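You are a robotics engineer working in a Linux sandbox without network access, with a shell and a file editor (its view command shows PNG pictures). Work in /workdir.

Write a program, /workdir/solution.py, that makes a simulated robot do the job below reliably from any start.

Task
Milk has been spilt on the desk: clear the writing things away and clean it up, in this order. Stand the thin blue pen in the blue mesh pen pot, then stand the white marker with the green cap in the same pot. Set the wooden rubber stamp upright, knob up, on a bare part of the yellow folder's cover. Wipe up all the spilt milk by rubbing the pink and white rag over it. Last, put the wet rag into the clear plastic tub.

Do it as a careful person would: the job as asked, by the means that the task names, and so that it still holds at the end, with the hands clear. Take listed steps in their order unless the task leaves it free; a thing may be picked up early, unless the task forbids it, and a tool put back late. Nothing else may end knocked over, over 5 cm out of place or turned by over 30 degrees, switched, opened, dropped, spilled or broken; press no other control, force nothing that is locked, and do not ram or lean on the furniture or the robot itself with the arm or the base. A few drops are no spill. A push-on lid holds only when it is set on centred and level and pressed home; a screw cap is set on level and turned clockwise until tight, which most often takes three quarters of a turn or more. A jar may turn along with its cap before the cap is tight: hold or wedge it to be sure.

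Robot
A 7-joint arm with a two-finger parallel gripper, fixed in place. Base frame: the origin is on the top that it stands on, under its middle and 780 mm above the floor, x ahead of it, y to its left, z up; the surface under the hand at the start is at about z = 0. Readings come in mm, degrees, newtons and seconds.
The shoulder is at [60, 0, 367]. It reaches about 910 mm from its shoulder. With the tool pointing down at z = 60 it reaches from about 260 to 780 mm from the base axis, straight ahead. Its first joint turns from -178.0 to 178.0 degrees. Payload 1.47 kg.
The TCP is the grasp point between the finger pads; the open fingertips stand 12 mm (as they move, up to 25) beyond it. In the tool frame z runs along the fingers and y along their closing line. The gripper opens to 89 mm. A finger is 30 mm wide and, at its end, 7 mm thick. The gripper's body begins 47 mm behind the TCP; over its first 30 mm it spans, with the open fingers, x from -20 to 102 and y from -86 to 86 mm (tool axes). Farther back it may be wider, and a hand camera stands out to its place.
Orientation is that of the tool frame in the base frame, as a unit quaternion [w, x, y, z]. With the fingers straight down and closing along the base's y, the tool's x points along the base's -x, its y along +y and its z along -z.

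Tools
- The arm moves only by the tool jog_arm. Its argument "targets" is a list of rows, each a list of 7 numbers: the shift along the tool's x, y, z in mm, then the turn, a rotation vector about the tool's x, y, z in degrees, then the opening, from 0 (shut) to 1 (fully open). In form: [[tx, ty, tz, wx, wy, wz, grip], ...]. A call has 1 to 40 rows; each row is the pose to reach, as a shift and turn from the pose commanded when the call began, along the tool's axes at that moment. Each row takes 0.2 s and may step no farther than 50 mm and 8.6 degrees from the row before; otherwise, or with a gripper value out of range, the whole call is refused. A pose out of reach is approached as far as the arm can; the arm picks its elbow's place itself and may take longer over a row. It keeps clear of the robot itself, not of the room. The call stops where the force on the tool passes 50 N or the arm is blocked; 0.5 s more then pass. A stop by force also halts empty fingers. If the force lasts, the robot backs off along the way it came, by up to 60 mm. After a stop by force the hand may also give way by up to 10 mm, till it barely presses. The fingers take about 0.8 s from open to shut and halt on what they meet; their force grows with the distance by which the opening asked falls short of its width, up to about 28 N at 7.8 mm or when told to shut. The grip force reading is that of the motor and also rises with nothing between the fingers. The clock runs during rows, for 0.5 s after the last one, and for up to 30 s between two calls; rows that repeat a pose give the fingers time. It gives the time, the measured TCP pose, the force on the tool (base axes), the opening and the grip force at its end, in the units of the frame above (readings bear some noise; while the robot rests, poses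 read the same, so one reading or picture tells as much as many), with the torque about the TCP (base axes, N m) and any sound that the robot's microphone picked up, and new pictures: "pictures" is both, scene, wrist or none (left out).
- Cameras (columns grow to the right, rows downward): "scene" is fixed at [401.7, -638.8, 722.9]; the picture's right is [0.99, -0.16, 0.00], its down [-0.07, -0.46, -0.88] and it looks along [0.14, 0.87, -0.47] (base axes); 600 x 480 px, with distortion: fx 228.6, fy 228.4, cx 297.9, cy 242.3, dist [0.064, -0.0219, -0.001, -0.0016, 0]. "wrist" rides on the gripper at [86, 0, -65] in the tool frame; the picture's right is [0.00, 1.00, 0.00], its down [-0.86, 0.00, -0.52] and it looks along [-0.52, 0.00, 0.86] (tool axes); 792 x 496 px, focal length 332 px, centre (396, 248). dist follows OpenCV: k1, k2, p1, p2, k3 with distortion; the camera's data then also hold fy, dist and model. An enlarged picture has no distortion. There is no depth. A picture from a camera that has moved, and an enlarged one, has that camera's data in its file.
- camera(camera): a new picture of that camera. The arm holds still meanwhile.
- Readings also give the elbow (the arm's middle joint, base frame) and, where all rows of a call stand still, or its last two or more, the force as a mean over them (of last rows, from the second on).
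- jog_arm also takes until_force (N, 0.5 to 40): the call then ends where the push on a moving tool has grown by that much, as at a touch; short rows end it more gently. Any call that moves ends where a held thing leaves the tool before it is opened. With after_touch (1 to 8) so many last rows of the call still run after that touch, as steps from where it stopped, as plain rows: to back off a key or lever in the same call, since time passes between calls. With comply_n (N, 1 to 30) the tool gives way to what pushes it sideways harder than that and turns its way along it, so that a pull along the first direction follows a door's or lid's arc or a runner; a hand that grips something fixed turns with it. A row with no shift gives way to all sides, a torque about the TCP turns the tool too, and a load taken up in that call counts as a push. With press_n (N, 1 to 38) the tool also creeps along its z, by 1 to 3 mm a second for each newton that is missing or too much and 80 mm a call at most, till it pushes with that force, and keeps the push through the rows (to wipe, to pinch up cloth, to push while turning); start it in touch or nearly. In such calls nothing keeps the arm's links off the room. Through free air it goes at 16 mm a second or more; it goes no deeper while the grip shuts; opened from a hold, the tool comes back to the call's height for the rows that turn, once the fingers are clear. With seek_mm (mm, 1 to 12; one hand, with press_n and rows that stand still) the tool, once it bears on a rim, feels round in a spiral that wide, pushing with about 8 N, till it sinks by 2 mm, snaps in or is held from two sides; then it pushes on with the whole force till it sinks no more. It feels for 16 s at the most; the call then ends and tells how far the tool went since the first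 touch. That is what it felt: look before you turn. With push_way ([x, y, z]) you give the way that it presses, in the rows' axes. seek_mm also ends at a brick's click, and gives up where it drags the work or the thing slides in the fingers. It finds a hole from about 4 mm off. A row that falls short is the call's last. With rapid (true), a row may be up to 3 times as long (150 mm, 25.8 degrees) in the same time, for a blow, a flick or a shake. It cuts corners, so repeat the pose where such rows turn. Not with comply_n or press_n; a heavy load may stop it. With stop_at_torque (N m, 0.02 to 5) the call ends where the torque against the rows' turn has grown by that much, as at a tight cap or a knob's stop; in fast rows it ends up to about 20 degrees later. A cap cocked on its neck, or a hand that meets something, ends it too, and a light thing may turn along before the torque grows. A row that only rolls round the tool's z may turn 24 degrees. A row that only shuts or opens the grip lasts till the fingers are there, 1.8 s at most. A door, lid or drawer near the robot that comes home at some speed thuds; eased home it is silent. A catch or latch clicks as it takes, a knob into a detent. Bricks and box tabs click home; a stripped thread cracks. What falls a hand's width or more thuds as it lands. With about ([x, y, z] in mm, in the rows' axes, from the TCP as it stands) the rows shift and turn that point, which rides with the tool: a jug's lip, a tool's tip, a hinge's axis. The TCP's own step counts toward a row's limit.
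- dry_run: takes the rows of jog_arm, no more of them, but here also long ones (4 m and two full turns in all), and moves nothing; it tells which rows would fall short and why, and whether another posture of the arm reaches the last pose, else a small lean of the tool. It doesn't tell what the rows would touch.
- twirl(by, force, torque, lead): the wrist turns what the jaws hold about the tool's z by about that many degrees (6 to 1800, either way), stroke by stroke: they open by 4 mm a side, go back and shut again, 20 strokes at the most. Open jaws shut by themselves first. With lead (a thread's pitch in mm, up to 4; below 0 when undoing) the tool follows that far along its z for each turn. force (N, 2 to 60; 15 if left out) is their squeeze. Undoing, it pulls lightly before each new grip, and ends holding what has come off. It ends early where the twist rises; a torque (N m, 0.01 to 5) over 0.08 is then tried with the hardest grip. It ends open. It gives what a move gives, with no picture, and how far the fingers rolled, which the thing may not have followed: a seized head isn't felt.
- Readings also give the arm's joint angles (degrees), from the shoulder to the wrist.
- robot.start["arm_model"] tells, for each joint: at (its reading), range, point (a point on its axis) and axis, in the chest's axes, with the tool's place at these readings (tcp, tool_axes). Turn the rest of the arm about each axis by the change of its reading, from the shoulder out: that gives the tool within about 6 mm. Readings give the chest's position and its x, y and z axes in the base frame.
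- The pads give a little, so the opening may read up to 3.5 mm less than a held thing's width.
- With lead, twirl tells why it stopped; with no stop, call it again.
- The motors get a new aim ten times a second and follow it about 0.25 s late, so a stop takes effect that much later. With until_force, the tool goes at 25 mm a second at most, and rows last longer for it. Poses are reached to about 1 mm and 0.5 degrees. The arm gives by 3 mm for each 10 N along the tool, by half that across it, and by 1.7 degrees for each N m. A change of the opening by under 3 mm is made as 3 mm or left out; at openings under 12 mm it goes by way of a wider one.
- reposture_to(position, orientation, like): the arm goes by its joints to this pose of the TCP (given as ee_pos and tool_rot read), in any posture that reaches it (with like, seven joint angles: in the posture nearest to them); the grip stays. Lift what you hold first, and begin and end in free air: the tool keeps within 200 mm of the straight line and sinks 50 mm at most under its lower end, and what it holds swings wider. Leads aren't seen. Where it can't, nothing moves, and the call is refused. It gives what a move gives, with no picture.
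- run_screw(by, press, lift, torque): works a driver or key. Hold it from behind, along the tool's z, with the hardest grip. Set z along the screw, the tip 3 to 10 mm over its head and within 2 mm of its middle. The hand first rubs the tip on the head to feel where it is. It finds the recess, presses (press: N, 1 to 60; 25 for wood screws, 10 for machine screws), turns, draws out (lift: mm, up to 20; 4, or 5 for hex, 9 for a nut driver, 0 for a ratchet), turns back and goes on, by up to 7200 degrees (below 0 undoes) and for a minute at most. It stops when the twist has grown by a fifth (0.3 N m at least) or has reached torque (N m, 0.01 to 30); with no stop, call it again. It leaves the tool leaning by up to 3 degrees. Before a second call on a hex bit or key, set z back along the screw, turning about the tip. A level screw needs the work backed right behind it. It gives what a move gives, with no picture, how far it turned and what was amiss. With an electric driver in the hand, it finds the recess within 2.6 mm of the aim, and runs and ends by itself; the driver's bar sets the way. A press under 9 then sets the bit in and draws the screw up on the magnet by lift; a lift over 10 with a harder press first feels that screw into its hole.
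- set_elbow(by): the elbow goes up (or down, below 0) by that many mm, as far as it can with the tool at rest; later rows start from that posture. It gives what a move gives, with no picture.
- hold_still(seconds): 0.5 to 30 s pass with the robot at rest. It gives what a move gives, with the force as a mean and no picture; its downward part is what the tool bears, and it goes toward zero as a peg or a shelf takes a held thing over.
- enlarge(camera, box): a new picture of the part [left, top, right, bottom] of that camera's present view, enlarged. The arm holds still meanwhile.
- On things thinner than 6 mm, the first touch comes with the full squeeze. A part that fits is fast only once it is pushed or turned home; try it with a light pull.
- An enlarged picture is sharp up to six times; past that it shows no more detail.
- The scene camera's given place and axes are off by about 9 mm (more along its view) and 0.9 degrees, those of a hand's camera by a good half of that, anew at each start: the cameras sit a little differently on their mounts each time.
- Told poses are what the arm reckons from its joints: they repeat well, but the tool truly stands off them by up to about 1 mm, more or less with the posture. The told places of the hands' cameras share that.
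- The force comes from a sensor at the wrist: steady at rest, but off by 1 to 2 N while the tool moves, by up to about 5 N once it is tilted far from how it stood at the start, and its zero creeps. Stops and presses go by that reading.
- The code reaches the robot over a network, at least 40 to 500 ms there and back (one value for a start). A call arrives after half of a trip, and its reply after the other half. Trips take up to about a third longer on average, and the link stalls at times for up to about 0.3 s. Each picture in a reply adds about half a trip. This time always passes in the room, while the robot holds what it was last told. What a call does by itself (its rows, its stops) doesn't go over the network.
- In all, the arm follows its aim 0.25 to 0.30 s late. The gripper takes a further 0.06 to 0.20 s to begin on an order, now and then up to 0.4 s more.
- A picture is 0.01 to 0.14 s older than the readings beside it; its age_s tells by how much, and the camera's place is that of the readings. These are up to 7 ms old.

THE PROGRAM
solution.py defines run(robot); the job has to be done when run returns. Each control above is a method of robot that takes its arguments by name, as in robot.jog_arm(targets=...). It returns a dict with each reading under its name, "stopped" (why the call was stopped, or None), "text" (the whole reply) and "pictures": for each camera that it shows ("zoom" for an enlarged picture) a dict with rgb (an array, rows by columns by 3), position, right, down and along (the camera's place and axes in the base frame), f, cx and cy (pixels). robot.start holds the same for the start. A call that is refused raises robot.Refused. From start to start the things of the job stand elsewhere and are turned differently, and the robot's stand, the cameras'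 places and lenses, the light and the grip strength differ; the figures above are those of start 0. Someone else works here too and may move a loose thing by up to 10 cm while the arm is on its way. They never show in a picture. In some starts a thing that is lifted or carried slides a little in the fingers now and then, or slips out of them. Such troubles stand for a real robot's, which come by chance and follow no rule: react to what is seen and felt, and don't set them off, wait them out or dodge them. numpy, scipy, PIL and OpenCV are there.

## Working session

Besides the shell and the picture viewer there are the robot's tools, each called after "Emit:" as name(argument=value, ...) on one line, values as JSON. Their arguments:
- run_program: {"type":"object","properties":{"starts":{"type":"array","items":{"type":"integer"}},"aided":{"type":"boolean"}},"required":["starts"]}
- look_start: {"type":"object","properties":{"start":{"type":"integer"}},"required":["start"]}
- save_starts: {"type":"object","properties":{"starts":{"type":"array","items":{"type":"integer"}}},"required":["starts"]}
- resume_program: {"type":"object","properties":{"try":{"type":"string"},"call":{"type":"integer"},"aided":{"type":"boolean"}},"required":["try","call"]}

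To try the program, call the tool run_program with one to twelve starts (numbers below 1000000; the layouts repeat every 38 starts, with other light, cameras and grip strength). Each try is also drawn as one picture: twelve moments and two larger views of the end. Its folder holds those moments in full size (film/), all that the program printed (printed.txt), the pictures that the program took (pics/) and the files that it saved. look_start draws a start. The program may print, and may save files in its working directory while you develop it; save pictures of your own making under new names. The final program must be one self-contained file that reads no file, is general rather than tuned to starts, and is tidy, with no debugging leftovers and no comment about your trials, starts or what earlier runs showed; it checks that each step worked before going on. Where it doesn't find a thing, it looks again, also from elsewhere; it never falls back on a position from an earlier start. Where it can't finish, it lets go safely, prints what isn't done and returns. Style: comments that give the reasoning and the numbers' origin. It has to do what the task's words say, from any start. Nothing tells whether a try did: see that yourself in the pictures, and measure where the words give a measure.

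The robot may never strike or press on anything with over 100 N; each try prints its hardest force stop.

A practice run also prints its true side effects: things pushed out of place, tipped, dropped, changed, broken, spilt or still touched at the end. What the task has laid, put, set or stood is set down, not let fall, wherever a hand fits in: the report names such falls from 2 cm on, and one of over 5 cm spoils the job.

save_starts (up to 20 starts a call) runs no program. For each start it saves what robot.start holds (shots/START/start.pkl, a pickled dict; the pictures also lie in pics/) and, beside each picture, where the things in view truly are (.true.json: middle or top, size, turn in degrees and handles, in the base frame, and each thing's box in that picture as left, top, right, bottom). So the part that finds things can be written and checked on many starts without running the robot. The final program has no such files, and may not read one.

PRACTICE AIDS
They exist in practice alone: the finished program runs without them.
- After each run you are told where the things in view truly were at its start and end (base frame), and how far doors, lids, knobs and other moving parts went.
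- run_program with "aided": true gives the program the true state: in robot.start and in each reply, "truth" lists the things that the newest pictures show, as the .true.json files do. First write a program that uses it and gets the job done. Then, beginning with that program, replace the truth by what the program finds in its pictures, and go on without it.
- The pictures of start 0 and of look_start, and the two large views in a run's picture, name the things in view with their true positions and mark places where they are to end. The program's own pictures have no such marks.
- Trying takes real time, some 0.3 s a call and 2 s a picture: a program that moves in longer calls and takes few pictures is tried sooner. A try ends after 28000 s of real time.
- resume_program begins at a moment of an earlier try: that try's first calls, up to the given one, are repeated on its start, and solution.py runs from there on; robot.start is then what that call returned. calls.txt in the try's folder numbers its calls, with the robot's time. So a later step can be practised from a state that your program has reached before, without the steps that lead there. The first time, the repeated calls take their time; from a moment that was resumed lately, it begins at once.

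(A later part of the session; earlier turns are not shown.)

```bash
cd /workdir && cat src/p5* src/p4*
```

```text
# ----------------------------------------------------------------------------------
# What is known of the desk
# ----------------------------------------------------------------------------------

def onto(plane, points):
    """The points, moved up or down into the x-y plane of a pose."""
    return points - UP * dot(points - plane.pos, plane.rot[:, 2]) / plane.rot[2, 2]


def yellow_area(views, plane):
    """The points of the plane that the largest yellow patch covers."""
    chart = Chart(np.array([400.0, 0.0, 0.0]), 900, 4.0)
    points = onto(plane, chart.points)
    yellows = patches(overlay(views, "yellow", points) > 0.5)
    return points[yellows[0]] if yellows else np.zeros((0, 3))


def folder_outline(views, plane):
    """The folder's pose in a plane, from the oblong round its yellow; None unless it all shows."""
    points = yellow_area(views, plane)
    if len(points) < 500:
        return None
    middle, sides, angle = cv2.minAreaRect(points[:, :2].astype(np.float32))
    if np.any(np.abs(np.sort(sides)[::-1] / 2 - FOLDER.half) > 20):
        return None
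    centre, along = onto(plane, at_height(middle, 0)), heading(angle + 90 * (sides[0] < sides[1]))
    return Pose(centre, frame(plane.rot[:, 2], np.cross(UP, along * np.sign(along @ centre))))


def cover_plane(views, folder):
    """The plane in which all views show the yellow's outline at the same place."""
    grid = np.stack(combinations(range(-190, 191, 3), range(-140, 141, 3), 0), -1)
    points = folder.pos + grid @ folder.rot.T
    yellows = [blur(view.colour("yellow"), 1.5) for view in views]
    seen = np.array([view.sample(blur(view.clear, 4), points) > 0.99 for view in views])

    def plane(terms):
        return Pose(at_height(folder.pos, terms[0]), frame([*terms[1:] / 100, 1], folder.rot[:, 1]))

    def discord(terms):
        shown = seen * [v.sample(y, onto(plane(terms), points)) for v, y in zip(views, yellows)]
        return (seen * (shown - shown.sum(0) / np.maximum(seen.sum(0), 1)) ** 2).sum()

    simplex = [folder.pos[2], 0, 0] + np.vstack([np.zeros(3), 8 * np.eye(3)])
    return plane(optimize.minimize(discord, simplex[0], method="Nelder-Mead", options={
        "initial_simplex": simplex, "xatol": 0.2, "fatol": 1.0}).x)


def colour_cast(views, folder):
    """The (red, yellow) of the white paper on the folder, where it isn't overexposed."""
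    grid = np.stack(combinations(*[range(-110, 111, 6)] * 2, 0), -1)
    points, samples = folder.pos + grid @ folder.rot.T, []
    for view in views:
        logs = view.sample(view.logs, points)[view.sample(view.clear, points) > 0.99]
        samples.append(logs[(length(logs[:, :2]) < 0.25) & (logs[:, 2] > 4) & (logs[:, 2] < 5.45)])
    samples = np.vstack(samples)
    return np.median(samples[:, :2], 0) if len(samples) > 30 else np.zeros(2)


class Scene:
    """The latest pose of each rigid thing, and the areas that paper, rag and milk cover."""

    def __init__(self, folder):
        self.poses = {FOLDER: folder}
        self.room = Pose(level(folder.pos), turn(UP, bearing(folder.rot[:, 0])))
        self.chart = Chart(self.in_room(-80, -200), 560, 2.5)
        self.survey, self.lost = [], []      # the latest survey's views, and what they didn't show
        self.first_survey = []
        self.earlier = {}                    # the fixed camera's views of each thing where it is
        self.barred = []                     # tool poses that the hand has failed to get to
        self.bare = self.top = self.rag = self.milk = self.wettable = None
        # Behind the folders stand a computer and a screen, 300 mm high. On the robot's side
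        # of them lie plugs and leads up to 62 mm high, on the other side a keyboard.
        self.fixtures = STAND + [
            block(self.in_room(-100, 400), self.room.rot, np.array([700, 305, 330])),
            block(self.in_room(-440, -10), self.room.rot, np.array([255, 150, 62])),
            block(self.in_room(290, 50), self.room.rot, np.array([105, 75, 32]))]
        local = (self.chart.points - self.room.pos) @ self.room.rot
        self.in_range = (np.abs(local[..., :2] - [-100, -210]) < [460, 340]).all(-1) \
            & (gap(self.fixtures, self.chart.points[..., None, :] + 20 * UP, 0) > 0)

    def in_room(self, x, y, z=0.0):
        """A point given from the folder's middle, along its long side and across."""
        return self.room.pos + self.room.rot @ [x, y, z]

    def solids(self, *without):
        return self.fixtures + [thing.solid(pose) for thing, pose in self.poses.items()
                                if thing not in without]

    def on_cover(self, points):
        return onto(self.poses[FOLDER], points)

    def inside_cover(self, points):
        folder = self.poses[FOLDER]
        local = (self.on_cover(points) - folder.pos) @ folder.rot[:, :2]
        return -outside(np.abs(local) - FOLDER.half)

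    def bare_room(self, points):
        """How far the points lie from the paper and from the cover's edge."""
        return lookup(self.bare, self.chart.cell(points))

    def free_spots(self, wet):
        """Places all over the desk, and how far each lies from its edge, the wet and all things."""
        room = self.chart.depth(self.top if wet is None else self.top & ~wet)[::6, ::6]
        spots = self.chart.points[::6, ::6][room > 0]
        return spots, np.minimum(room[room > 0], gap(self.solids(), spots[:, None] + 10 * UP, 0))

    def ground(self, thing):
        """The height of what a thing lies on."""
        spheres = carried(self.poses[thing], thing.spheres)
        return max((spheres[:, 2] - spheres[:, 3]).min(), 0.0)

    def in_pot(self, stick):
        """Whether the stick's foot is on the pot's floor and its head stands out of the mouth."""
        if not isinstance(stick, Stick) or stick not in self.poses or POT not in self.poses:
            return False
        (foot, head), pot = stick.ends(self.poses[stick]), self.poses[POT].pos
        if foot[2] > 25 or head[2] < POT.height:
            return False
        at_rim = foot + (head - foot) * (POT.height - foot[2]) / (head[2] - foot[2])
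        return max(length(level(foot - pot)), length(level(at_rim - pot))) < POT.radius + 4

    def on_bare_cover(self, stamp):
        """Whether the stamp stands upright with all its sole on the yellow."""
        pose, signs = self.poses[stamp], np.stack(combinations([-1, 1], [-1, 1], 0), -1)
        corners = pose.pos + signs * stamp.half @ pose.rot.T
        return pose.rot[2, 2] > 0.95 and (self.bare_room(corners) > 0).all()

    # Finding. One view tells only how a thing has slid about; several tell its height too.

    def prepare(self, thing, views):
        for view in views:
            if thing is STAMP and "raised wood" not in view.maps:
                view.mark_raised_wood(self.survey, self.first_survey)

    def best_fit(self, thing, views):
        return max(self.fits(thing, views), key=lambda each: each.score, default=Fit(None, 0.0))

    def search(self, thing, views):
        """Notes the thing's best fit in these views, if it is good enough; tells whether it is."""
        best = self.best_fit(thing, views)
        if best.score > thing.sure:
            self.note(thing, best.pose)
        return best.score > thing.sure

    def has_moved(self, thing, close, fixed):
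        """Whether the hand's views miss a thing, or the fixed camera's show it changed.

        Shadows and glare change up to a quarter of its contrast, a shift by 6 mm over 0.4 of it.
        """
        if thing is FOLDER:
            return self.cover_has_moved(close + fixed)
        if self.in_pot(thing):
            return False
        pose, earlier = pick(self.poses[thing], None), self.earlier.get(thing, [])
        self.prepare(thing, close + fixed + earlier)
        if earlier and any(change_since(thing, pose, view, earlier) > 0.35 for view in fixed):
            return True
        return any(score(thing, pose, [view]) < 0.25 * thing.sure
                   for view in close if share_in_view(thing, pose, view) > 0.8)

    def follow_pot(self, views, fixed):
        """Finds the pot again at a glance; no other thing shows clearly enough for that."""
        self.earlier[POT] = fixed
        return self.search(POT, views)

    def note(self, thing, pose):
        """What stands in the pot moves with it."""
        if thing is POT:
            for stick in filter(self.in_pot, (PEN, MARKER)):
                self.poses[stick] = shifted(self.poses[stick], pose.pos - self.poses[POT].pos)
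        self.poses[thing] = pose

    def seeds(self, thing, views, colour, height, size, count):
        """Likely places of a coloured part. Between surveys, things move by 100 mm at most."""
        allowed = self.chart.grown(self.top, 15) & self.in_range
        if thing in self.poses and views is not self.survey:
            allowed = allowed & (length(level(self.chart.points - self.poses[thing].pos)) < 180)
        values = np.zeros(allowed.shape, np.float32)
        values[allowed] = overlay(views, colour, self.chart.points[allowed] + height * UP)
        return peaks(self.chart, values, size, count) + height * UP

    def fits(self, thing, views):
        """The best fit for each way in which the thing may rest."""
        starts = [pick(self.poses[thing], None)] if thing in self.poses else []
        if thing is POT:
            starts.append(spread(self.seeds(POT, views, "blue", 0, 70, 5), np.eye(3)[None]))
        elif thing is TUB:
            starts.append(spread(self.seeds(TUB, views, "lilac", 0, 110, 4), yaws(15, 180)))
        elif thing is STAMP:
            starts += self.stamp_starts(views)
        else:
            starts.append(spread(self.seeds(thing, views, thing.colour, thing.radius, 20, 25),
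                                 yaws(10) @ turn([0, 1, 0], 90.0), thing.coloured))
        fits = [fit(thing, poses, views, SLIDING) for poses in starts if len(poses.pos)]
        if isinstance(thing, Stick) and not any(each.score > 0.7 for each in fits):
            if len(views) > 1:      # with more freedom, a fit has to score clearly better
                fits += [Fit(pose, value - 0.06) for pose, value in self.propped_fits(thing, views)]
            if len(views) > 2 and POT in self.poses:
                fits.append(fit_in_pot(thing, self.poses[POT], views))
        return fits

    def stamp_starts(self, views):
        """Upright or on its side, on the desk, in the tub or on the cover."""
        self.prepare(STAMP, views)
        folder, starts = self.poses[FOLDER], []
        # Upright, its knob shows best; on its side, any part from its block to its knob may.
        for rots, height, anchors in ((yaws(30, 180), STAMP.knob, STAMP.knob),
                                      (yaws(15) @ turn([1, 0, 0], 90.0), STAMP.radius,
                                       np.arange(STAMP.knob, 10, -8))):
            spots = self.seeds(STAMP, views, "raised wood", height, 28, 12)
            if TUB in self.poses:
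                spots[TUB.beyond_rim(self.poses[TUB], spots) < 0] += TUB.floor * UP
            starts.append(spread(spots[self.inside_cover(spots) < 0], rots, anchors))
            spots = self.seeds(STAMP, views, "raised wood", height + folder.pos[2], 28, 12)
            spots = self.on_cover(spots[self.inside_cover(spots) > 0]) + height * UP
            starts.append(spread(spots, folder.rot @ rots, anchors))
        return starts

    def propped_fits(self, stick, views):
        """A fit for a stick that lies on top of something, if there is one."""
        points = np.vstack([self.seeds(stick, views, stick.colour, z, 20, 10) for z in (20, 40)])
        pitches = turn([0, 1, 0], np.array([70.0, 90.0, 110.0]))
        starts = spread(points, (yaws(15)[:, None] @ pitches).reshape(-1, 3, 3), stick.coloured)
        fits = [fit(stick, starts, views, FLOATING, 2)] if len(points) else []
        return [each for each in fits if stick.ends(each.pose)[0][2] > -6]

    def map_cover(self, views):
        """Fits the cover's slope, and maps how much bare room there is round each spot of it."""
        found = folder_outline(views, cover_plane(views, self.poses[FOLDER]))
        if found is None:
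            raise Trouble("the yellow folder can't be made out")
        self.poses[FOLDER] = found
        yellow = overlay(views, "yellow", self.on_cover(self.chart.points)) > 0.5
        self.bare = self.chart.depth(self.chart.closed(yellow, 5)).astype(np.float32)

    def cover_has_moved(self, views):
        """Whether the yellow is gone from a fifth of where it lay bare; low views can't tell."""
        views = [view for view in views if view.place[2] > 250]
        points = self.on_cover(self.chart.points[self.bare > 5])
        seen = sum(view.sample(view.clear, points) for view in views) > 0.99
        return np.mean(seen & (overlay(views, "yellow", points) < 0.3)) > 0.2

    def map_top(self, views):
        """The desk's top is where all views show its cloth; the overhang shows in only a few."""
        chart = self.chart
        seen = sum(view.sample(view.clear, chart.points) for view in views) > 1.5
        cloth = (overlay(views, "cloth", chart.points) > 0.85) & seen & self.in_range
        self.top = chart.hull(chart.opened(cloth, 20) | (self.inside_cover(chart.points) > -20))

    def map_milk(self, views):
        """The spill is a smooth white patch with desk cloth all round it."""
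        chart = self.chart
        white = overlay(views, "white", chart.points) > 0.5
        cloth = (overlay(views, "cloth", chart.points) > 0.5) & self.in_range
        smooth = overlay(views, "smooth", chart.points) > 0.5
        # Opening by 14 mm removes the marker's barrel and the flat parts of the rag.
        for core in patches(chart.opened(white & smooth, 14)):
            patch = chart.grown(core, 25) & white
            around = chart.grown(patch, 18) & ~chart.grown(patch, 6)
            if (cloth & (self.inside_cover(chart.points) < 0))[around].mean() > 0.6:
                self.milk = patch
                # Milk may be pushed onto the cloth round it; what is pale there now is no milk.
                self.wettable = chart.grown(patch, 70) & chart.grown(self.top, -5) \
                    & chart.closed(cloth | patch, 12)
                return

    def in_sight(self, eye, points):
        """Whether nothing stands between the points on the desk and the eye."""
        rays = points[:, None] + unit(eye - points)[:, None] * np.arange(0.0, 280, 6)[:, None]
        return gap(self.solids(), rays, 0) > 4

    def milk_seen(self, views):
        """The milk that the views agree on; the wet cloth's glare shows in one view at a time."""
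        points, milk = self.chart.points[self.wettable], np.zeros_like(self.wettable)
        seen = [view.sample(view.clear, points) * self.in_sight(view.place, points)
                for view in views]
        milky = [view.sample(view.colour("milky"), points) for view in views]
        milk[self.wettable] = np.multiply(seen, milky).sum(0) / np.maximum(np.sum(seen, 0), 1) > 0.6
< truncated lines 282-330 >
...n=360):
    return turn(UP, np.arange(0.0, span, step))


def oblong(half_x, half_y, count):
    """Points along the straight parts of a rectangle's four sides, and their outward normals."""
    normals = np.repeat(circle(4), count, 0)
    along = np.cross(UP, normals) * np.tile(np.linspace(-0.75, 0.75, count), 4)[:, None]
    return (normals + along) * [half_x, half_y, 0], normals


class Stick:
    """A pen or marker. Its z runs from the end that should stand uppermost to the other one."""
    sure = 0.55                          # the least score that is taken for a sighting
    slants, best_slant = np.arange(40, 101, 10), 58      # between the fingers and its lower end
    rise = 118.0                         # it comes down from 20 mm over the pot's rim
    rolls = np.arange(0.0, 360, 15)      # the turns about its axis at which it can lie

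    def __init__(self, name, half, radius, bands, holds, pot_allowance):
        self.name, self.half, self.radius = name, half, radius
        self.pot_allowance = pot_allowance      # makes up for the contrast that is lost in the pot
        self.bands = bands      # colour, from, to, weight
        # Place along z, and its cost: near an end, for the pot is deep; the middle if need be.
        self.holds = holds + [(place, 15) for place in (-23, -8, 8, 23)]
        self.colour, begin, end, _ = bands[0]
        self.coloured = np.linspace(begin + 20, end - 20, 3)
        self.spheres = np.array([(0, 0, z, radius)
                                 for z in np.linspace(radius - half, half - radius, 15)])

    def ends(self, pose):
        """Both ends, the lower one first."""
        reach = self.half * pose.rot[:, 2] * math.copysign(1, pose.rot[2, 2])
        return pose.pos - reach, pose.pos + reach

    def solid(self, pose):
        return rod(*self.ends(pose), self.radius + 1)

    def edges(self, eye):
        front = unit(level(eye))[:, None]
        side = np.cross(UP, front)
        for colour, begin, end, weight in self.bands:
            count = max(2, round((end - begin) / 8))
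            middle = np.linspace(begin + 3, end - 3, count).repeat(2)[:, None] * UP
            outward = side * np.resize([1, -1], 2 * count)[:, None]
            yield edge(colour, 0.75 * weight, middle + self.radius * outward, outward,
                       [2, 2, 3.5, 3.5])
            ends = np.tile([begin, end], 3)[:, None] * UP + 0.8 * self.radius * front
            yield edge(colour, 0.25 * weight, ends, np.tile([-1, 1], 3)[:, None] * UP,
                       [1.5, 1.5, 3, 3, 6, 6])


class Pot:
    """The mesh is nearly clear; its solid floor and its rim show."""
    name, sure = "pot", 0.42
    radius, height, floor = 40.0, 98.0, 2.0

    def solid(self, pose):
        return wall(lambda p: length(level(p - pose.pos)) - self.radius + 1, self.height)

    def edges(self, eye):
        outward = circle(24)
        yield edge("blue", 0.4, self.radius * outward + self.floor * UP, outward, [3, 6, 12])
        rim = (self.radius - 1) * outward + (self.height - 3) * UP
        across = unit(np.cross(np.cross(UP, outward), eye[:, None] - rim))
        yield Edge("blue", 0.6, rim, rim + np.resize([5, 7, -6], 24)[:, None] * across)


class Tub:
    """Its long side is its x. The floor shows best; the rim where no wall lies behind it."""
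    name, sure = "tub", 0.3
    half, height, floor = np.array([80.0, 55.0]), 60.0, 4.0

    def beyond_rim(self, pose, points):
        return outside(np.abs((points - pose.pos) @ pose.rot[:, :2]) - self.half)

    def solid(self, pose):
        return wall(lambda p: self.beyond_rim(pose, p) + 2, self.height)

    def edges(self, eye):
        floor, outward = oblong(*(self.half - 6), 8)
        yield edge("lilac", 0.6, floor, outward, [3, 6, 12, 20])
        rim = oblong(*self.half, 8)[0] + self.height * UP
        facing = dot(eye[:, None] - rim, outward - 0.1 * UP) > 0
        yield edge("lilac", 0.4, np.where(facing, floor, rim), outward, [2, 4, 8])


class Folder:
    """The yellow cover, on a sloping stack. Its x is its long side; x and y lead off the robot."""
    name, half = "folder", np.array([175.0, 124.5])

    def solid(self, pose):
        # The blue folders under it stand out by up to 50 mm toward the robot.
        return block(pose.pos + pose.rot @ [3, -25, -28], pose.rot, np.array([182, 150, 30]))


class Stamp:
    """Its origin is the middle of its sole, its x the sole's long side. It is held by its knob."""
    name, sure = "stamp", 0.5
    half, knob, radius = np.array([31.0, 16.0, 10.5]), 62.0, 15.5
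    # As for the sticks: place along z and its cost. The knob's middle is best; its neck will do.
    holds, slants, best_slant = [(knob, 0), (50, 8)], np.arange(0, 121, 10), 30
    rise, rolls = 40.0, np.array([90.0, 270.0])
    spheres = np.array([(0, 0, knob, radius)]
                       + [(x, y, 10, 10) for x in (-22, 0, 22) for y in (-7, 7)])

    def solid(self, pose):
        body = block(pose.pos + self.half[2] * pose.rot[:, 2], pose.rot, self.half)
        handle = rod(pose.pos, pose.pos + self.knob * pose.rot[:, 2], self.radius + 1)
        return lambda p: np.minimum(body(p), handle(p))

    def edges(self, eye):
        """On the cloth's orange it shows by a fine outline alone, round a knob without pattern."""
        towards, knob = unit(eye - self.knob * UP), self.knob * UP
        outward = circle(20) @ frame(towards, np.cross(towards, UP + 1e-3)).mT
        yield edge("wood", 0.45, knob + self.radius * outward, outward, [1.3], faint=True)
        yield edge("wood", -0.25, knob + 0.6 * self.radius * outward, outward, [1.3], faint=True)
        yield edge("raised wood", 0.1, knob + self.radius * outward, outward, [3, 7])
        # The block's outline is made of two of the four rounded edges along each axis.
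        axes, signs, shares = combinations(range(3), [1, -1], [-0.7, 0, 0.7])
        along = np.eye(3)[axes]
        outward = signs[:, None] * unit(np.cross(along, eye[:, None]))
        rim = (np.sign(outward) + shares[:, None] * along + UP) * (self.half - 1.6)
        yield edge("wood", 0.25, rim, outward, [1.3], faint=True)
        core = np.vstack([knob + 10 * circle(8), np.outer([25, 35, 45, 53, 61, 70], UP),
                          np.stack(combinations([-24, -10, 10, 24], [-9, 9], 16), -1)])
        yield Edge("raised wood", 0.3, core, None)


class Block:
    """The stamp's block, with its z along its long side. It is pinched between sole and top."""
    place, radius = Pose(Stamp.half[2] * UP, turn([0, 1, 0], 90.0)), Stamp.half[2]
    # 29 mm out, a finger passes the handle's foot and still has 17 mm of the block.
    holds, slants, best_slant = [(-29, 10), (29, 10)], np.arange(70, 131, 10), 90


class Rag:
    """A pinched fold holds the fingers 3.6 mm apart; the rest hangs 145 mm below their tips."""
    name, radius, rise = "rag", 1.0, 185.0
    spheres = np.array([(0, 0, -80, 45), (0, 0, -125, 45.0)])
    hull = np.vstack([radius * circle(8) + z * UP
                      for radius, z in ((22, 8), (60, -70), (60, -155))])


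PEN = Stick("pen", 71, 4.8, [("blue", -62, 20, 0.65), ("dark", 20, 53, 0.35)],
            [(-52, 0), (-45, 0.4), (-36, 1.5), (42, 2.5), (34, 3.5)], 0.13)
MARKER = Stick("marker", 68, 9, [("green", -68, -20, 0.55), ("white", -20, 61, 0.35),
                                 ("green", 61, 68, 0.1)],
               [(-52, 0), (-45, 0.4), (-37, 1.5), (52, 1), (45, 1.4), (37, 2.5)], 0.27)
POT, TUB, FOLDER, STAMP, RAG = Pot(), Tub(), Folder(), Stamp(), Rag()
RIGID = (POT, TUB, PEN, MARKER, STAMP)      # the pot first: the sticks are also sought in it


def contrast(view, part, inside, outside):
    """How clearly the view shows an edge at each pair of probes, and whether it shows them."""
    colour, seen = lookup(view.colour(part.colour), inside), lookup(view.clear, inside)
    if outside is None:
        return colour, seen
    seen = seen * lookup(view.clear, outside)
    if part.faint:
        step = ramp(length(lookup(view.logs, inside) - lookup(view.logs, outside)), 0.04, 0.2)
        return step * (0.3 + 0.7 * colour), seen
    return colour - lookup(view.colour(part.colour), outside), seen


def probe(thing, poses, views):
    """For each edge: its weight, each probe's contrast summed over views, and how many see it."""
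    for parts in zip(*(thing.edges(apply(poses.rot.mT, view.place - poses.pos)) for view in views)):
        total, sight = 0, 0
        for view, part in zip(views, parts):
            values, seen = contrast(view, part, *(
                None if probes is None else view.pixel(poses.pos[:, None] + probes @ poses.rot.mT)
                for probes in (part.inside, part.outside)))
            total, sight = total + values * seen, sight + seen
        yield parts[0].weight, total, sight


def score(thing, poses, views):
    """For each pose, the mean contrast across the thing's edges: 1 at best, about 0 by chance."""
    # What few of the views show, or only in part, doesn't count in full.
    enough = np.interp(len(views), [1, 2, 7], [0.6, 0.8, 2.5])
    return sum(weight * total.mean(1) / np.maximum(sight.mean(1), enough)
               for weight, total, sight in probe(thing, poses, views))


def share_in_view(thing, poses, view):
    return np.mean([sight.mean(1) for _, _, sight in probe(thing, poses, [view])], 0)


def change_since(thing, poses, view, earlier):
    """The share of a thing's contrast that has changed since earlier views from the same place.

    Only probes count that are in sight both times; 0.15 is added to the whole, for the noise.
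    """
    change, whole = 0, 0.15
    for (weight, now, seen), (_, then, sight) in zip(probe(thing, poses, [view]),
                                                     probe(thing, poses, earlier)):
        then = then / np.maximum(sight, 1)
        change = change + weight * (then * seen - now * np.minimum(sight, 1)).mean(1)
        whole = whole + weight * then.mean(1)
    return np.abs(change) / np.maximum(whole, 0.15)


def freedoms(shifts, turns):
    """The ways in which a fit may move a thing: rows of a shift and a turn, each a first step."""
    return np.array([[*s, 0, 0, 0] for s in shifts] + [[0, 0, 0, *t] for t in turns], float)


SLIDING = freedoms(4 * np.eye(3)[:2], [6 * UP])
FLOATING = freedoms(4 * np.eye(3), 4 * np.eye(3))


def fit(thing, starts, views, ways, keep=8, doubt=lambda poses: 0):
    """Cross-entropy search: a cloud of poses round each good start draws in on its best sixth."""
    def merit(poses):
        return score(thing, poses, views) - doubt(poses)

    poses = pick(starts, np.argsort(-merit(starts))[:keep])
    random, count, size = np.random.default_rng(0), len(poses.pos), 18 * len(ways)
    mean, cloud = np.zeros((count, 1, len(ways))), np.tile(np.eye(len(ways)), (count, 1, 1))

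    def moved(steps):
        moves = steps @ ways
        turns = turn(moves[..., 3:], length(moves[..., 3:]))
        return Pose((poses.pos[:, None] + moves[..., :3]).reshape(-1, 3),
                    (turns @ poses.rot[:, None]).reshape(-1, 3, 3))

    for rounds in range(3 * len(ways)):
        steps = random.normal(size=(len(mean), size, len(ways))) @ np.linalg.cholesky(cloud).mT
        scores = merit(moved(mean + steps)).reshape(-1, size)
        best = np.take_along_axis(steps, np.argsort(-scores)[:, :size // 6, None], 1)
        mean = mean + best.mean(1, keepdims=True)
        cloud = 0.4 * cloud + 0.6 * best.mT @ best / (size // 6)
        if rounds == 3:      # by now the two best clouds have shown themselves
            left = np.argsort(-scores.max(1))[:2]
            poses, mean, cloud = pick(poses, left), mean[left], cloud[left]
    scores = merit(moved(mean))
    return Fit(pick(moved(mean), scores.argmax()), scores.max())


def fit_in_pot(stick, pot, views):
    """The likeliest of all the ways in which a stick can stand in the pot.

    The pen's blue is lost against the pot's, so a stroke of its colour also counts where it is
    darker than both its sides. A view counts as far as it shows the stick from the side.
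    """
    disc = (35 - stick.radius) * np.vstack([k / 4 * circle(max(6 * k, 1)) for k in range(5)])
    mouth = np.vstack([disc[:37], (37 - stick.radius) * circle(60)]) + (POT.height - 2) * UP
    foot, top, sign = combinations(range(len(disc)), range(len(mouth)), [1, -1])
    upward = unit(mouth[top] - disc[foot])
    poses = Pose(pot.pos + disc[foot] + 3 * UP + stick.half * upward,
                 frame(sign[:, None] * upward, np.array([0, 1.0, 0])))
    scores, axes = stick.pot_allowance, poses.rot[:, None, :, 2]
    for colour, begin, end, _ in stick.bands:
        middle = poses.pos[:, None] + np.arange(begin + 4, end, 8.0)[:, None] * axes
        total, sight = 0, 0
        for view in views:
            side, pixels = np.cross(axes, unit(view.place - middle)), view.pixel(middle)
            across = view.pixel(middle + stick.radius * unit(side)) - pixels
            maps = np.dstack([view.colour(colour), view.logs[..., 2]])
            left, right, *inner = (lookup(maps, pixels + radii * across)
                                   for radii in (-1.55, 1.55, -0.5, 0.5))
            share, light = np.moveaxis(np.mean(inner, 0), -1, 0)
            steps = [np.maximum(share - beside[..., 0],
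                                share * ramp(beside[..., 1] - light, 0, 0.25))
                     for beside in (left, right)]
            seen = lookup(view.clear, pixels) * ramp(length(side), 0.1, 0.45)
            total, sight = total + (np.minimum(*steps) * seen).mean(1), sight + seen.mean(1)
        scores = scores + total / np.maximum(sight, 1.3) / len(stick.bands)
    return Fit(pick(poses, scores.argmax()), scores.max())


def overlay(views, colour, points):
    """How far the views that see these points agree that they have the colour."""
    total = sum(view.sample(view.colour(colour), points) for view in views)
    return total / np.maximum(sum(view.sample(view.clear, points) for view in views), 1)


def peaks(chart, values, size, count):
    """The places of the strongest patches of about this size."""
    values = blur(values, size / chart.step / 3)
    rows, columns = np.nonzero((values >= cv2.dilate(values, chart.disc(size))) & (values > 0.05))
    best = np.argsort(-values[rows, columns])[:count]
    return chart.point(columns[best], rows[best])


def patches(mask):
    """The connected parts of a mask, largest first."""
    labels, count = ndimage.label(mask)
    return [labels == i + 1 for i in np.argsort(-np.bincount(labels.ravel())[1:])[:min(count, 12)]]


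def spread(points, rots, anchors=0):
    """Poses of all these orientations that bring a place along the thing's z to each point."""
    point, rot, anchor = combinations(np.arange(len(points)), np.arange(len(rots)), anchors)
    return Pose(points[point] - anchor[:, None] * rots[rot, :, 2], rots[rot])
```

```bash
cd /workdir && cat src/p1*
```

```text
"""Clears the writing things off a desk, wipes up spilt milk and puts the rag away.

Everything is found with the wrist camera, which is first calibrated on the pattern
of the desk cloth. Each grip and each put-down is picked from many candidate poses by
reach and by clearance, and each step is checked by eye or by touch before the next.
Units: mm, degrees and newtons, in the robot's base frame; the desk top is z = 0.
"""
import copy
import functools
import itertools
import math
from collections import namedtuple

import cv2
import numpy as np
from scipy import ndimage, optimize
from scipy.spatial.transform import Rotation


class Trouble(Exception):
    """An attempt went wrong in a way that a fresh look may mend."""


# ----------------------------------------------------------------------------------
# Vectors and solids. Functions take single values or arrays of them alike.
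# ----------------------------------------------------------------------------------

UP = np.array([0.0, 0.0, 1.0])
Pose = namedtuple("Pose", "pos rot")


def length(v):
    return np.linalg.norm(v, axis=-1)


def unit(v):
    v = np.asarray(v, float)
    return v / np.maximum(length(v), 1e-9)[..., None]


def dot(a, b):
    return (a * b).sum(-1, keepdims=True)


def level(v):
    """The horizontal part of a vector."""
    return np.asarray(v, float) * [1, 1, 0]


def at_height(point, z):
    return np.array([point[0], point[1], z], float)


def heading(degrees):
    a = np.radians(degrees)
    return np.stack([np.cos(a), np.sin(a), np.zeros_like(a)], -1)


def bearing(v):
    return np.degrees(np.arctan2(v[..., 1], v[..., 0]))


def turn(axis, degrees):
    """Matrices that turn about the axis by the angle."""
    vectors = unit(axis) * np.radians(degrees)[..., None]
    matrices = Rotation.from_rotvec(vectors.reshape(-1, 3)).as_matrix()
    return matrices.reshape(vectors.shape[:-1] + (3, 3))


def angle_about(a, b, axis):
    return np.degrees(np.arctan2(dot(np.cross(a, b), axis), dot(a, b)))[..., 0]


def angle_between(a, b):
    return np.degrees(np.arccos(np.clip(dot(unit(a), unit(b))[..., 0], -1, 1)))


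def frame(z, y):
    """Axes (as columns) with this z and with y as near to the given one as can be."""
    z = unit(z)
    y = unit(y - dot(y, z) * z)
    return np.stack([np.cross(y, z), y, np.broadcast_to(z, y.shape)], -1)


def apply(rot, v):
    return np.einsum("...ij,...j->...i", rot, v)


def combinations(*choices):
    """One flat array for each list of choices, together running through all mixes."""
    return [g.ravel() for g in np.meshgrid(*map(np.atleast_1d, choices), indexing="ij")]


def pick(poses, index):
    return Pose(poses.pos[index], poses.rot[index])


def joined(arrays):
    return Pose(*map(np.concatenate, zip(*arrays)))


def shifted(pose, by):
    return Pose(pose.pos + by, pose.rot)


def compose(a, b):
    return Pose(a.pos + apply(a.rot, b.pos), a.rot @ b.rot)


def invert(pose):
    back = np.swapaxes(pose.rot, -1, -2)
    return Pose(-apply(back, pose.pos), back)


def between(a, b, shares):
    """Poses on the straight way from a to b, turning about one axis."""
    spin = Rotation.from_matrix(a.rot.T @ b.rot).as_rotvec()
    return Pose(a.pos + np.outer(shares, b.pos - a.pos),
                a.rot @ Rotation.from_rotvec(np.outer(shares, spin)).as_matrix())


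def outside(excess):
    """Signed distance to a solid, from the distances beyond its pairs of faces."""
    return length(np.maximum(excess, 0)) + np.minimum(excess.max(-1), 0)


def block(centre, axes, half):
    return lambda p: outside(np.abs((p - centre) @ axes) - half)


def drum(centre, radius, top):
    return lambda p: outside(np.stack([length(p[..., :2] - centre[:2]) - radius,
                                       p[..., 2] - top], -1))


def wall(outline, top):
    """A thin upright wall along the line where the function `outline` is zero."""
    return lambda p: outside(np.stack([np.abs(outline(p)) - 2, p[..., 2] - top], -1))


def rod(a, b, radius):
    def distance(p):
        share = np.clip(dot(p - a, b - a) / dot(b - a, b - a), 0, 1)
        return length(p - a - share * (b - a)) - radius
    return distance


# ----------------------------------------------------------------------------------
# The arm. Lengths are those of robot.start["arm_model"] turned back to its rest posture.
# ----------------------------------------------------------------------------------

SHOULDER = np.array([60.0, 0.0, 367.0])
UPPER_ARM = np.array([52.5, 0.0, 293.0])     # shoulder to elbow
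FOREARM = np.array([77.5, 0.0, -342.5])      # elbow to wrist
WRIST_ASIDE, WRIST_BACK = 76.0, 247.0        # the wrist, seen from the TCP
JOINT_LOW = np.array([-175, -116, -175, -3, -175, -95, -175.0])
JOINT_HIGH = np.array([175, 118, 175, 181, 175, 178, 175.0])
FULL_OPENING = 88.8


def forward(joints):
    """Tool poses and spheres round the arm's links, for rows of joint angles."""
    q = np.moveaxis(np.asarray(joints, float), -1, 0)
    sideways = np.array([0.0, 1.0, 0.0])
    upper = turn(UP, q[0]) @ turn(sideways, q[1]) @ turn(UP, q[2])
    fore = upper @ turn(sideways, q[3] - 180)
    hand = fore @ turn(-UP, q[4]) @ turn(sideways, q[5])
    elbow = SHOULDER + upper @ UPPER_ARM
    wrist = elbow + fore @ FOREARM
    tool = Pose(wrist + hand @ np.array([WRIST_ASIDE, 0, -WRIST_BACK]),
                hand @ turn(-UP, q[6]) * [1, -1, -1])
    # The wrist's motor stands out along the sixth axis; both sides are kept clear.
    motor, back = 55 * hand[..., 1], fore[..., 2]
    links = [wrist + motor, wrist - motor, wrist + 80 * back + motor, wrist + 80 * back - motor,
             wrist + 170 * back, wrist + 260 * back, elbow]
    return tool, np.stack(links, -2)


LINK_RADII = np.array([48, 48, 48, 48, 55, 65, 90.0])


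def inverse(poses, side, swivel):
    """Joint angles for tool poses, with a flag for those that are truly reached.

    side is the sign of the sixth joint; swivel swings the elbow away from straight up.
    The wrist's place and the forearm's direction depend on each other, so both are iterated.
    """
    upper, fore = length(UPPER_ARM), length(FOREARM)
    upper_bend = math.atan2(UPPER_ARM[0], UPPER_ARM[2])
    fore_bend = math.atan2(FOREARM[0], -FOREARM[2])
    fingers = poses.rot[..., 2]
    behind = poses.pos - WRIST_BACK * fingers - SHOULDER
    swivel, side = np.radians(swivel)[..., None], np.asarray(side)[..., None]
    aside = side * unit(behind - dot(behind, fingers) * fingers)
    for _ in range(16):
        span = behind - WRIST_ASIDE * aside
        reach = length(span)[..., None]
        out = span / reach
        up = unit(UP - out[..., 2:] * out)
        up = up * np.cos(swivel) + np.cross(out, up) * np.sin(swivel)
        at_wrist = fore_bend + np.arccos(np.clip(
            (fore ** 2 + reach ** 2 - upper ** 2) / (2 * fore * reach), -1, 1))
        fifth = np.cos(at_wrist) * out - np.sin(at_wrist) * up
        change = side * unit(fifth - dot(fifth, fingers) * fingers) - aside
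        aside = unit(aside + 0.7 * change)
    at_shoulder = upper_bend + np.arccos(np.clip(
        (upper ** 2 + reach ** 2 - fore ** 2) / (2 * upper * reach), -1, 1))
    third = np.cos(at_shoulder) * out + np.sin(at_shoulder) * up
    fourth, sixth = np.cross(up, out), np.cross(aside, fingers)
    second = unit(np.cross(UP, third))
    second = second * np.sign(dot(second, fourth))
    joints = np.stack([bearing(second) - 90, angle_about(UP, third, second),
                       angle_about(second, fourth, third),
                       np.degrees(at_shoulder + at_wrist)[..., 0],
                       angle_about(fourth, sixth, fifth), angle_about(fifth, fingers, sixth),
                       angle_about(aside, poses.rot[..., 0], fingers)], -1)
    joints[..., 0] = (joints[..., 0] + 180) % 360 - 180
    # The stretched arm spans 649 mm; 3 mm are kept so that the elbow never locks.
    reached = (length(change) < 0.02) & (reach[..., 0] < upper + fore - 3)
    reached &= ((joints > JOINT_LOW + 4) & (joints < JOINT_HIGH - 4)).all(-1)
    return joints, reached


def tracked(joints, poses):
    """The postures in which the robot goes on from these joint angles through the poses.

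    It makes each step by turning its joints as little as it can. The poses' first axis
    counts the steps; along a second one lie several ways that are followed side by side.
    """
    nudges, postures = np.vstack([np.zeros(7), 0.01 * np.eye(7)]), []
    for pos, rot in zip(*poses):
        for _ in range(2):
            tools = forward(joints[..., None, :] + nudges)[0]
            turning = np.degrees(np.cross(tools.rot, rot[..., None, :, :], axis=-2).sum(-1) / 2)
            # A degree counts as 5 mm.
            miss = np.concatenate([pos[..., None, :] - tools.pos, 5 * turning], -1)
            slopes = (miss[..., :1, :] - miss[..., 1:, :]) / 0.01
            damped = slopes.mT @ slopes + 0.05 * np.eye(6)
            step = slopes @ np.linalg.solve(damped, miss[..., 0, :, None])
            joints = joints + np.clip(step[..., 0], -15, 15)
        postures.append(joints)
    return np.array(postures)


def strain(joints):
    """How awkward a posture is: a joint near its end, a straight wrist or elbow, leaning back."""
    room = np.minimum(joints - JOINT_LOW, JOINT_HIGH - joints)
    return ((np.maximum(25 - room, 0) / 15) ** 2).sum(-1) \
        + (np.maximum(25 - np.abs(joints[..., 5]), 0) / 12) ** 2 \
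        + (np.maximum(50 - joints[..., 3], 0) / 12) ** 2 \
        + (np.maximum(-40 - joints[..., 1], 0) / 10) ** 2 \
        + (joints[..., 4] / 130) ** 4 + (joints[..., 0] / 110) ** 4


# ----------------------------------------------------------------------------------
# The hand, in tool axes. The stated sizes are filled out from pictures of it.
# ----------------------------------------------------------------------------------

FINGER_WIDTH, FINGER_THICKNESS = 30.0, 7.0
CAMERA_PLACE = np.array([86.0, 0.0, -65.0])
# Things are looked at 8 degrees above the picture's middle, where no finger hides them.
CAMERA_AIM = unit([-math.sin(math.radians(23)), 0.0, math.cos(math.radians(23))])


def fingertip(opening):
    """How far the tips stand beyond the TCP: they ride on 55 mm links (12 open, 25 shut)."""
    return math.sqrt(55 ** 2 - (opening / 2 - 9) ** 2) - 29.9


def tip_corners(opening):
    x, y = FINGER_WIDTH / 2, opening / 2 + FINGER_THICKNESS
    return np.stack(combinations([-x, x], [-y, y], fingertip(opening)), -1)


def tip_drop(rot, opening):
    """How far the lowest corner of a fingertip lies below the TCP."""
    return -(rot[..., 2, :] @ tip_corners(opening).T).min(-1)


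def finger_spheres(opening):
    """Rows of x, y, z and radius that cover both fingers and their links."""
    y, z = opening / 2, fingertip(opening)
    link = math.asin((y - 9) / 55) + math.radians(21)
    one = [(x, y + 3.5, z - back, 4) for x in (-11, 0, 11) for back in (4, 13)]
    one += [(x, y + 8, z - back, 8) for x in (-8, 8) for back in (27, 37, 47)]
    one += [(0, y + 18, z - 50, 9), (0, y + 26, z - 61, 10),
            (0, 35 + 48 * math.sin(link), -91 + 48 * math.cos(link), 10)]
    one = np.array(one, float)
    return np.vstack([one, one * [1, -1, 1, 1]])


BODY_SPHERES = np.array(
    [(x, y, -56, 9) for x in (-11, 11) for y in (-40, -14, 14, 40)]
    + [(0, y, -80, 25) for y in (-26, 0, 26)] + [(0, y, -113, 37) for y in (-15, 15)]
    + [(-39, y, z, 14) for y in (-7, 7) for z in (-80, -102)]    # box on the back
    + [(0, -45, -140, 11)]                                   # cable socket
    + [(0, 0, z, 46) for z in (-155, -195, -235, -265)]      # flange and last link
    + [(94, 0, -78, 23), (65, 0, -100, 10)], float)          # camera and its stalk


def finger_outlines(tool, opening):
    """For each finger, the corners of a hull round it, in the base frame."""
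    y, z = opening / 2, fingertip(opening)
    corners = np.array([(x, y + out, z - back) for x in (-16.5, 16.5) for out, back in
                        ((-1.5, -1.5), (9, -1.5), (-1.5, 60), (19, 40))]
                       + [(0, y + 36, z - 60), (0, y - 5, z - 75)])
    return [tool.pos + corners * [1, side, 1] @ tool.rot.T for side in (1, -1)]


def carried(pose, spheres):
    """Spheres that are given in the axes of a pose, in the base frame."""
    return np.column_stack([pose.pos + spheres[:, :3] @ pose.rot.T, spheres[:, 3]])


def outline_round(spheres):
    """The corners of a hull round the spheres."""
    spheres, ways = np.array(spheres)[:, None], unit(np.stack(combinations(*[[-1, 0, 1]] * 3), -1))
    return (spheres[..., :3] + spheres[..., 3:] * ways).reshape(-1, 3)


def arm_outlines(tool, joints):
    """Hulls round the hand's body, its camera, and each link down to the stand."""
    body = carried(tool, BODY_SPHERES)
    links = np.column_stack([forward([joints])[1][0], LINK_RADII])
    shoulder, foot = [*SHOULDER, 85], [*at_height(SHOULDER, 100), 64]
    return [outline_round(part) for part in (body[:-2], body[-2:], [body[-3], *links[:2]], links,
                                             [links[-1], shoulder], [shoulder, foot])]


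def gap(solids, centres, radii):
    """The least distance from each set of spheres to the solids."""
    return np.min([(solid(centres) - radii).min(-1) for solid in solids], 0)


def gap_at(solids, poses, spheres):
    """The same for spheres that ride with each of the poses."""
    centres = poses.pos[..., None, :] + spheres[:, :3] @ np.swapaxes(poses.rot, -1, -2)
    return gap(solids, centres, spheres[:, 3])


def desk(p):
    return p[..., 2]


def hand_gap(solids, poses, opening):
    """Clearance of the hand; only the fingers may come down to the desk."""
    return np.minimum(gap_at(solids, poses, finger_spheres(opening)),
                      gap_at(solids + [desk], poses, BODY_SPHERES))


def link_gap(solids, postures, poses, elbow=27):
    """Clearance of the links in postures that are meant for the poses; -1 where they fall short.

    The fourth joint has to read more than `elbow`; at 23 degrees the arm is fully stretched.
    """
    tools, links = forward(postures)
    reached = (length(tools.pos - poses.pos) < 2) & (postures[..., 3] > elbow) \
        & ((postures > JOINT_LOW) & (postures < JOINT_HIGH)).all(-1)
    return np.where(reached, gap(solids + [desk], links, LINK_RADII), -1)


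def tightness(clearance, wanted=14.0, least=0.0):
    """The cost of a clearance: none from the wanted one on, endless below the least."""
    return np.where(clearance < least, np.inf,
                    8 * (np.maximum(wanted - clearance, 0) / wanted) ** 2)


def best_postures(stations, solids, near, swing, forfeit):
    """For each candidate, the easiest posture that passes through all its stations.

    stations is a list of pose arrays of one length. Returns the cost and the joint angles
    at the first station; a joint that must turn by `swing` from the angles `near` costs 1.
    A later station may be left out at the cost `forfeit`.
    """
    side, swivel = (c[:, None] for c in combinations([1, -1], [0.0, -25, 25, -50, 50]))
    cost, first = (swivel / 40) ** 2, None
    for poses in stations:
        joints, reached = inverse(poses, side, swivel)
        links = forward(joints[reached])[1] if reached.any() else np.zeros((0, 7, 3))
        extra = np.full(reached.shape, np.inf)
        extra[reached] = strain(joints[reached]) \
            + tightness(gap(solids + [desk], links, LINK_RADII), 30)
        if first is None:
            first = joints
        else:      # the wrist must not have to pass a joint's end between two stations
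            extra[np.abs(joints - first)[..., 4:].max(-1) > 110] = np.inf
            extra = np.minimum(extra, forfeit)
        cost = cost + extra / len(stations)
    cost = cost + (np.abs(first - near).max(-1) / swing) ** 2
    best, each = cost.argmin(0), np.arange(cost.shape[1])
    return cost[best, each], first[best, each]


Option = namedtuple("Option", "cost index joints")


def rank(cost, stations, solids, near, swing=170, forfeit=np.inf, shortlist=250):
    """The candidates that the arm can do, cheapest first, taken in batches by their own cost."""
    order = np.argsort(cost, kind="stable")
    order = order[np.isfinite(cost[order])]
    options = []
    for begin in range(0, len(order), shortlist):
        batch = order[begin:begin + shortlist]
        if options and cost[batch[0]] > options[0].cost - 0.5:
            break
        extras, postures = best_postures([pick(poses, batch) for poses in stations],
                                         solids, near, swing, forfeit)
        options += [Option(cost[index] + extra, index, joints)
                    for index, extra, joints in zip(batch, extras, postures) if extra < np.inf]
        options.sort(key=lambda option: option.cost)
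    return options
```

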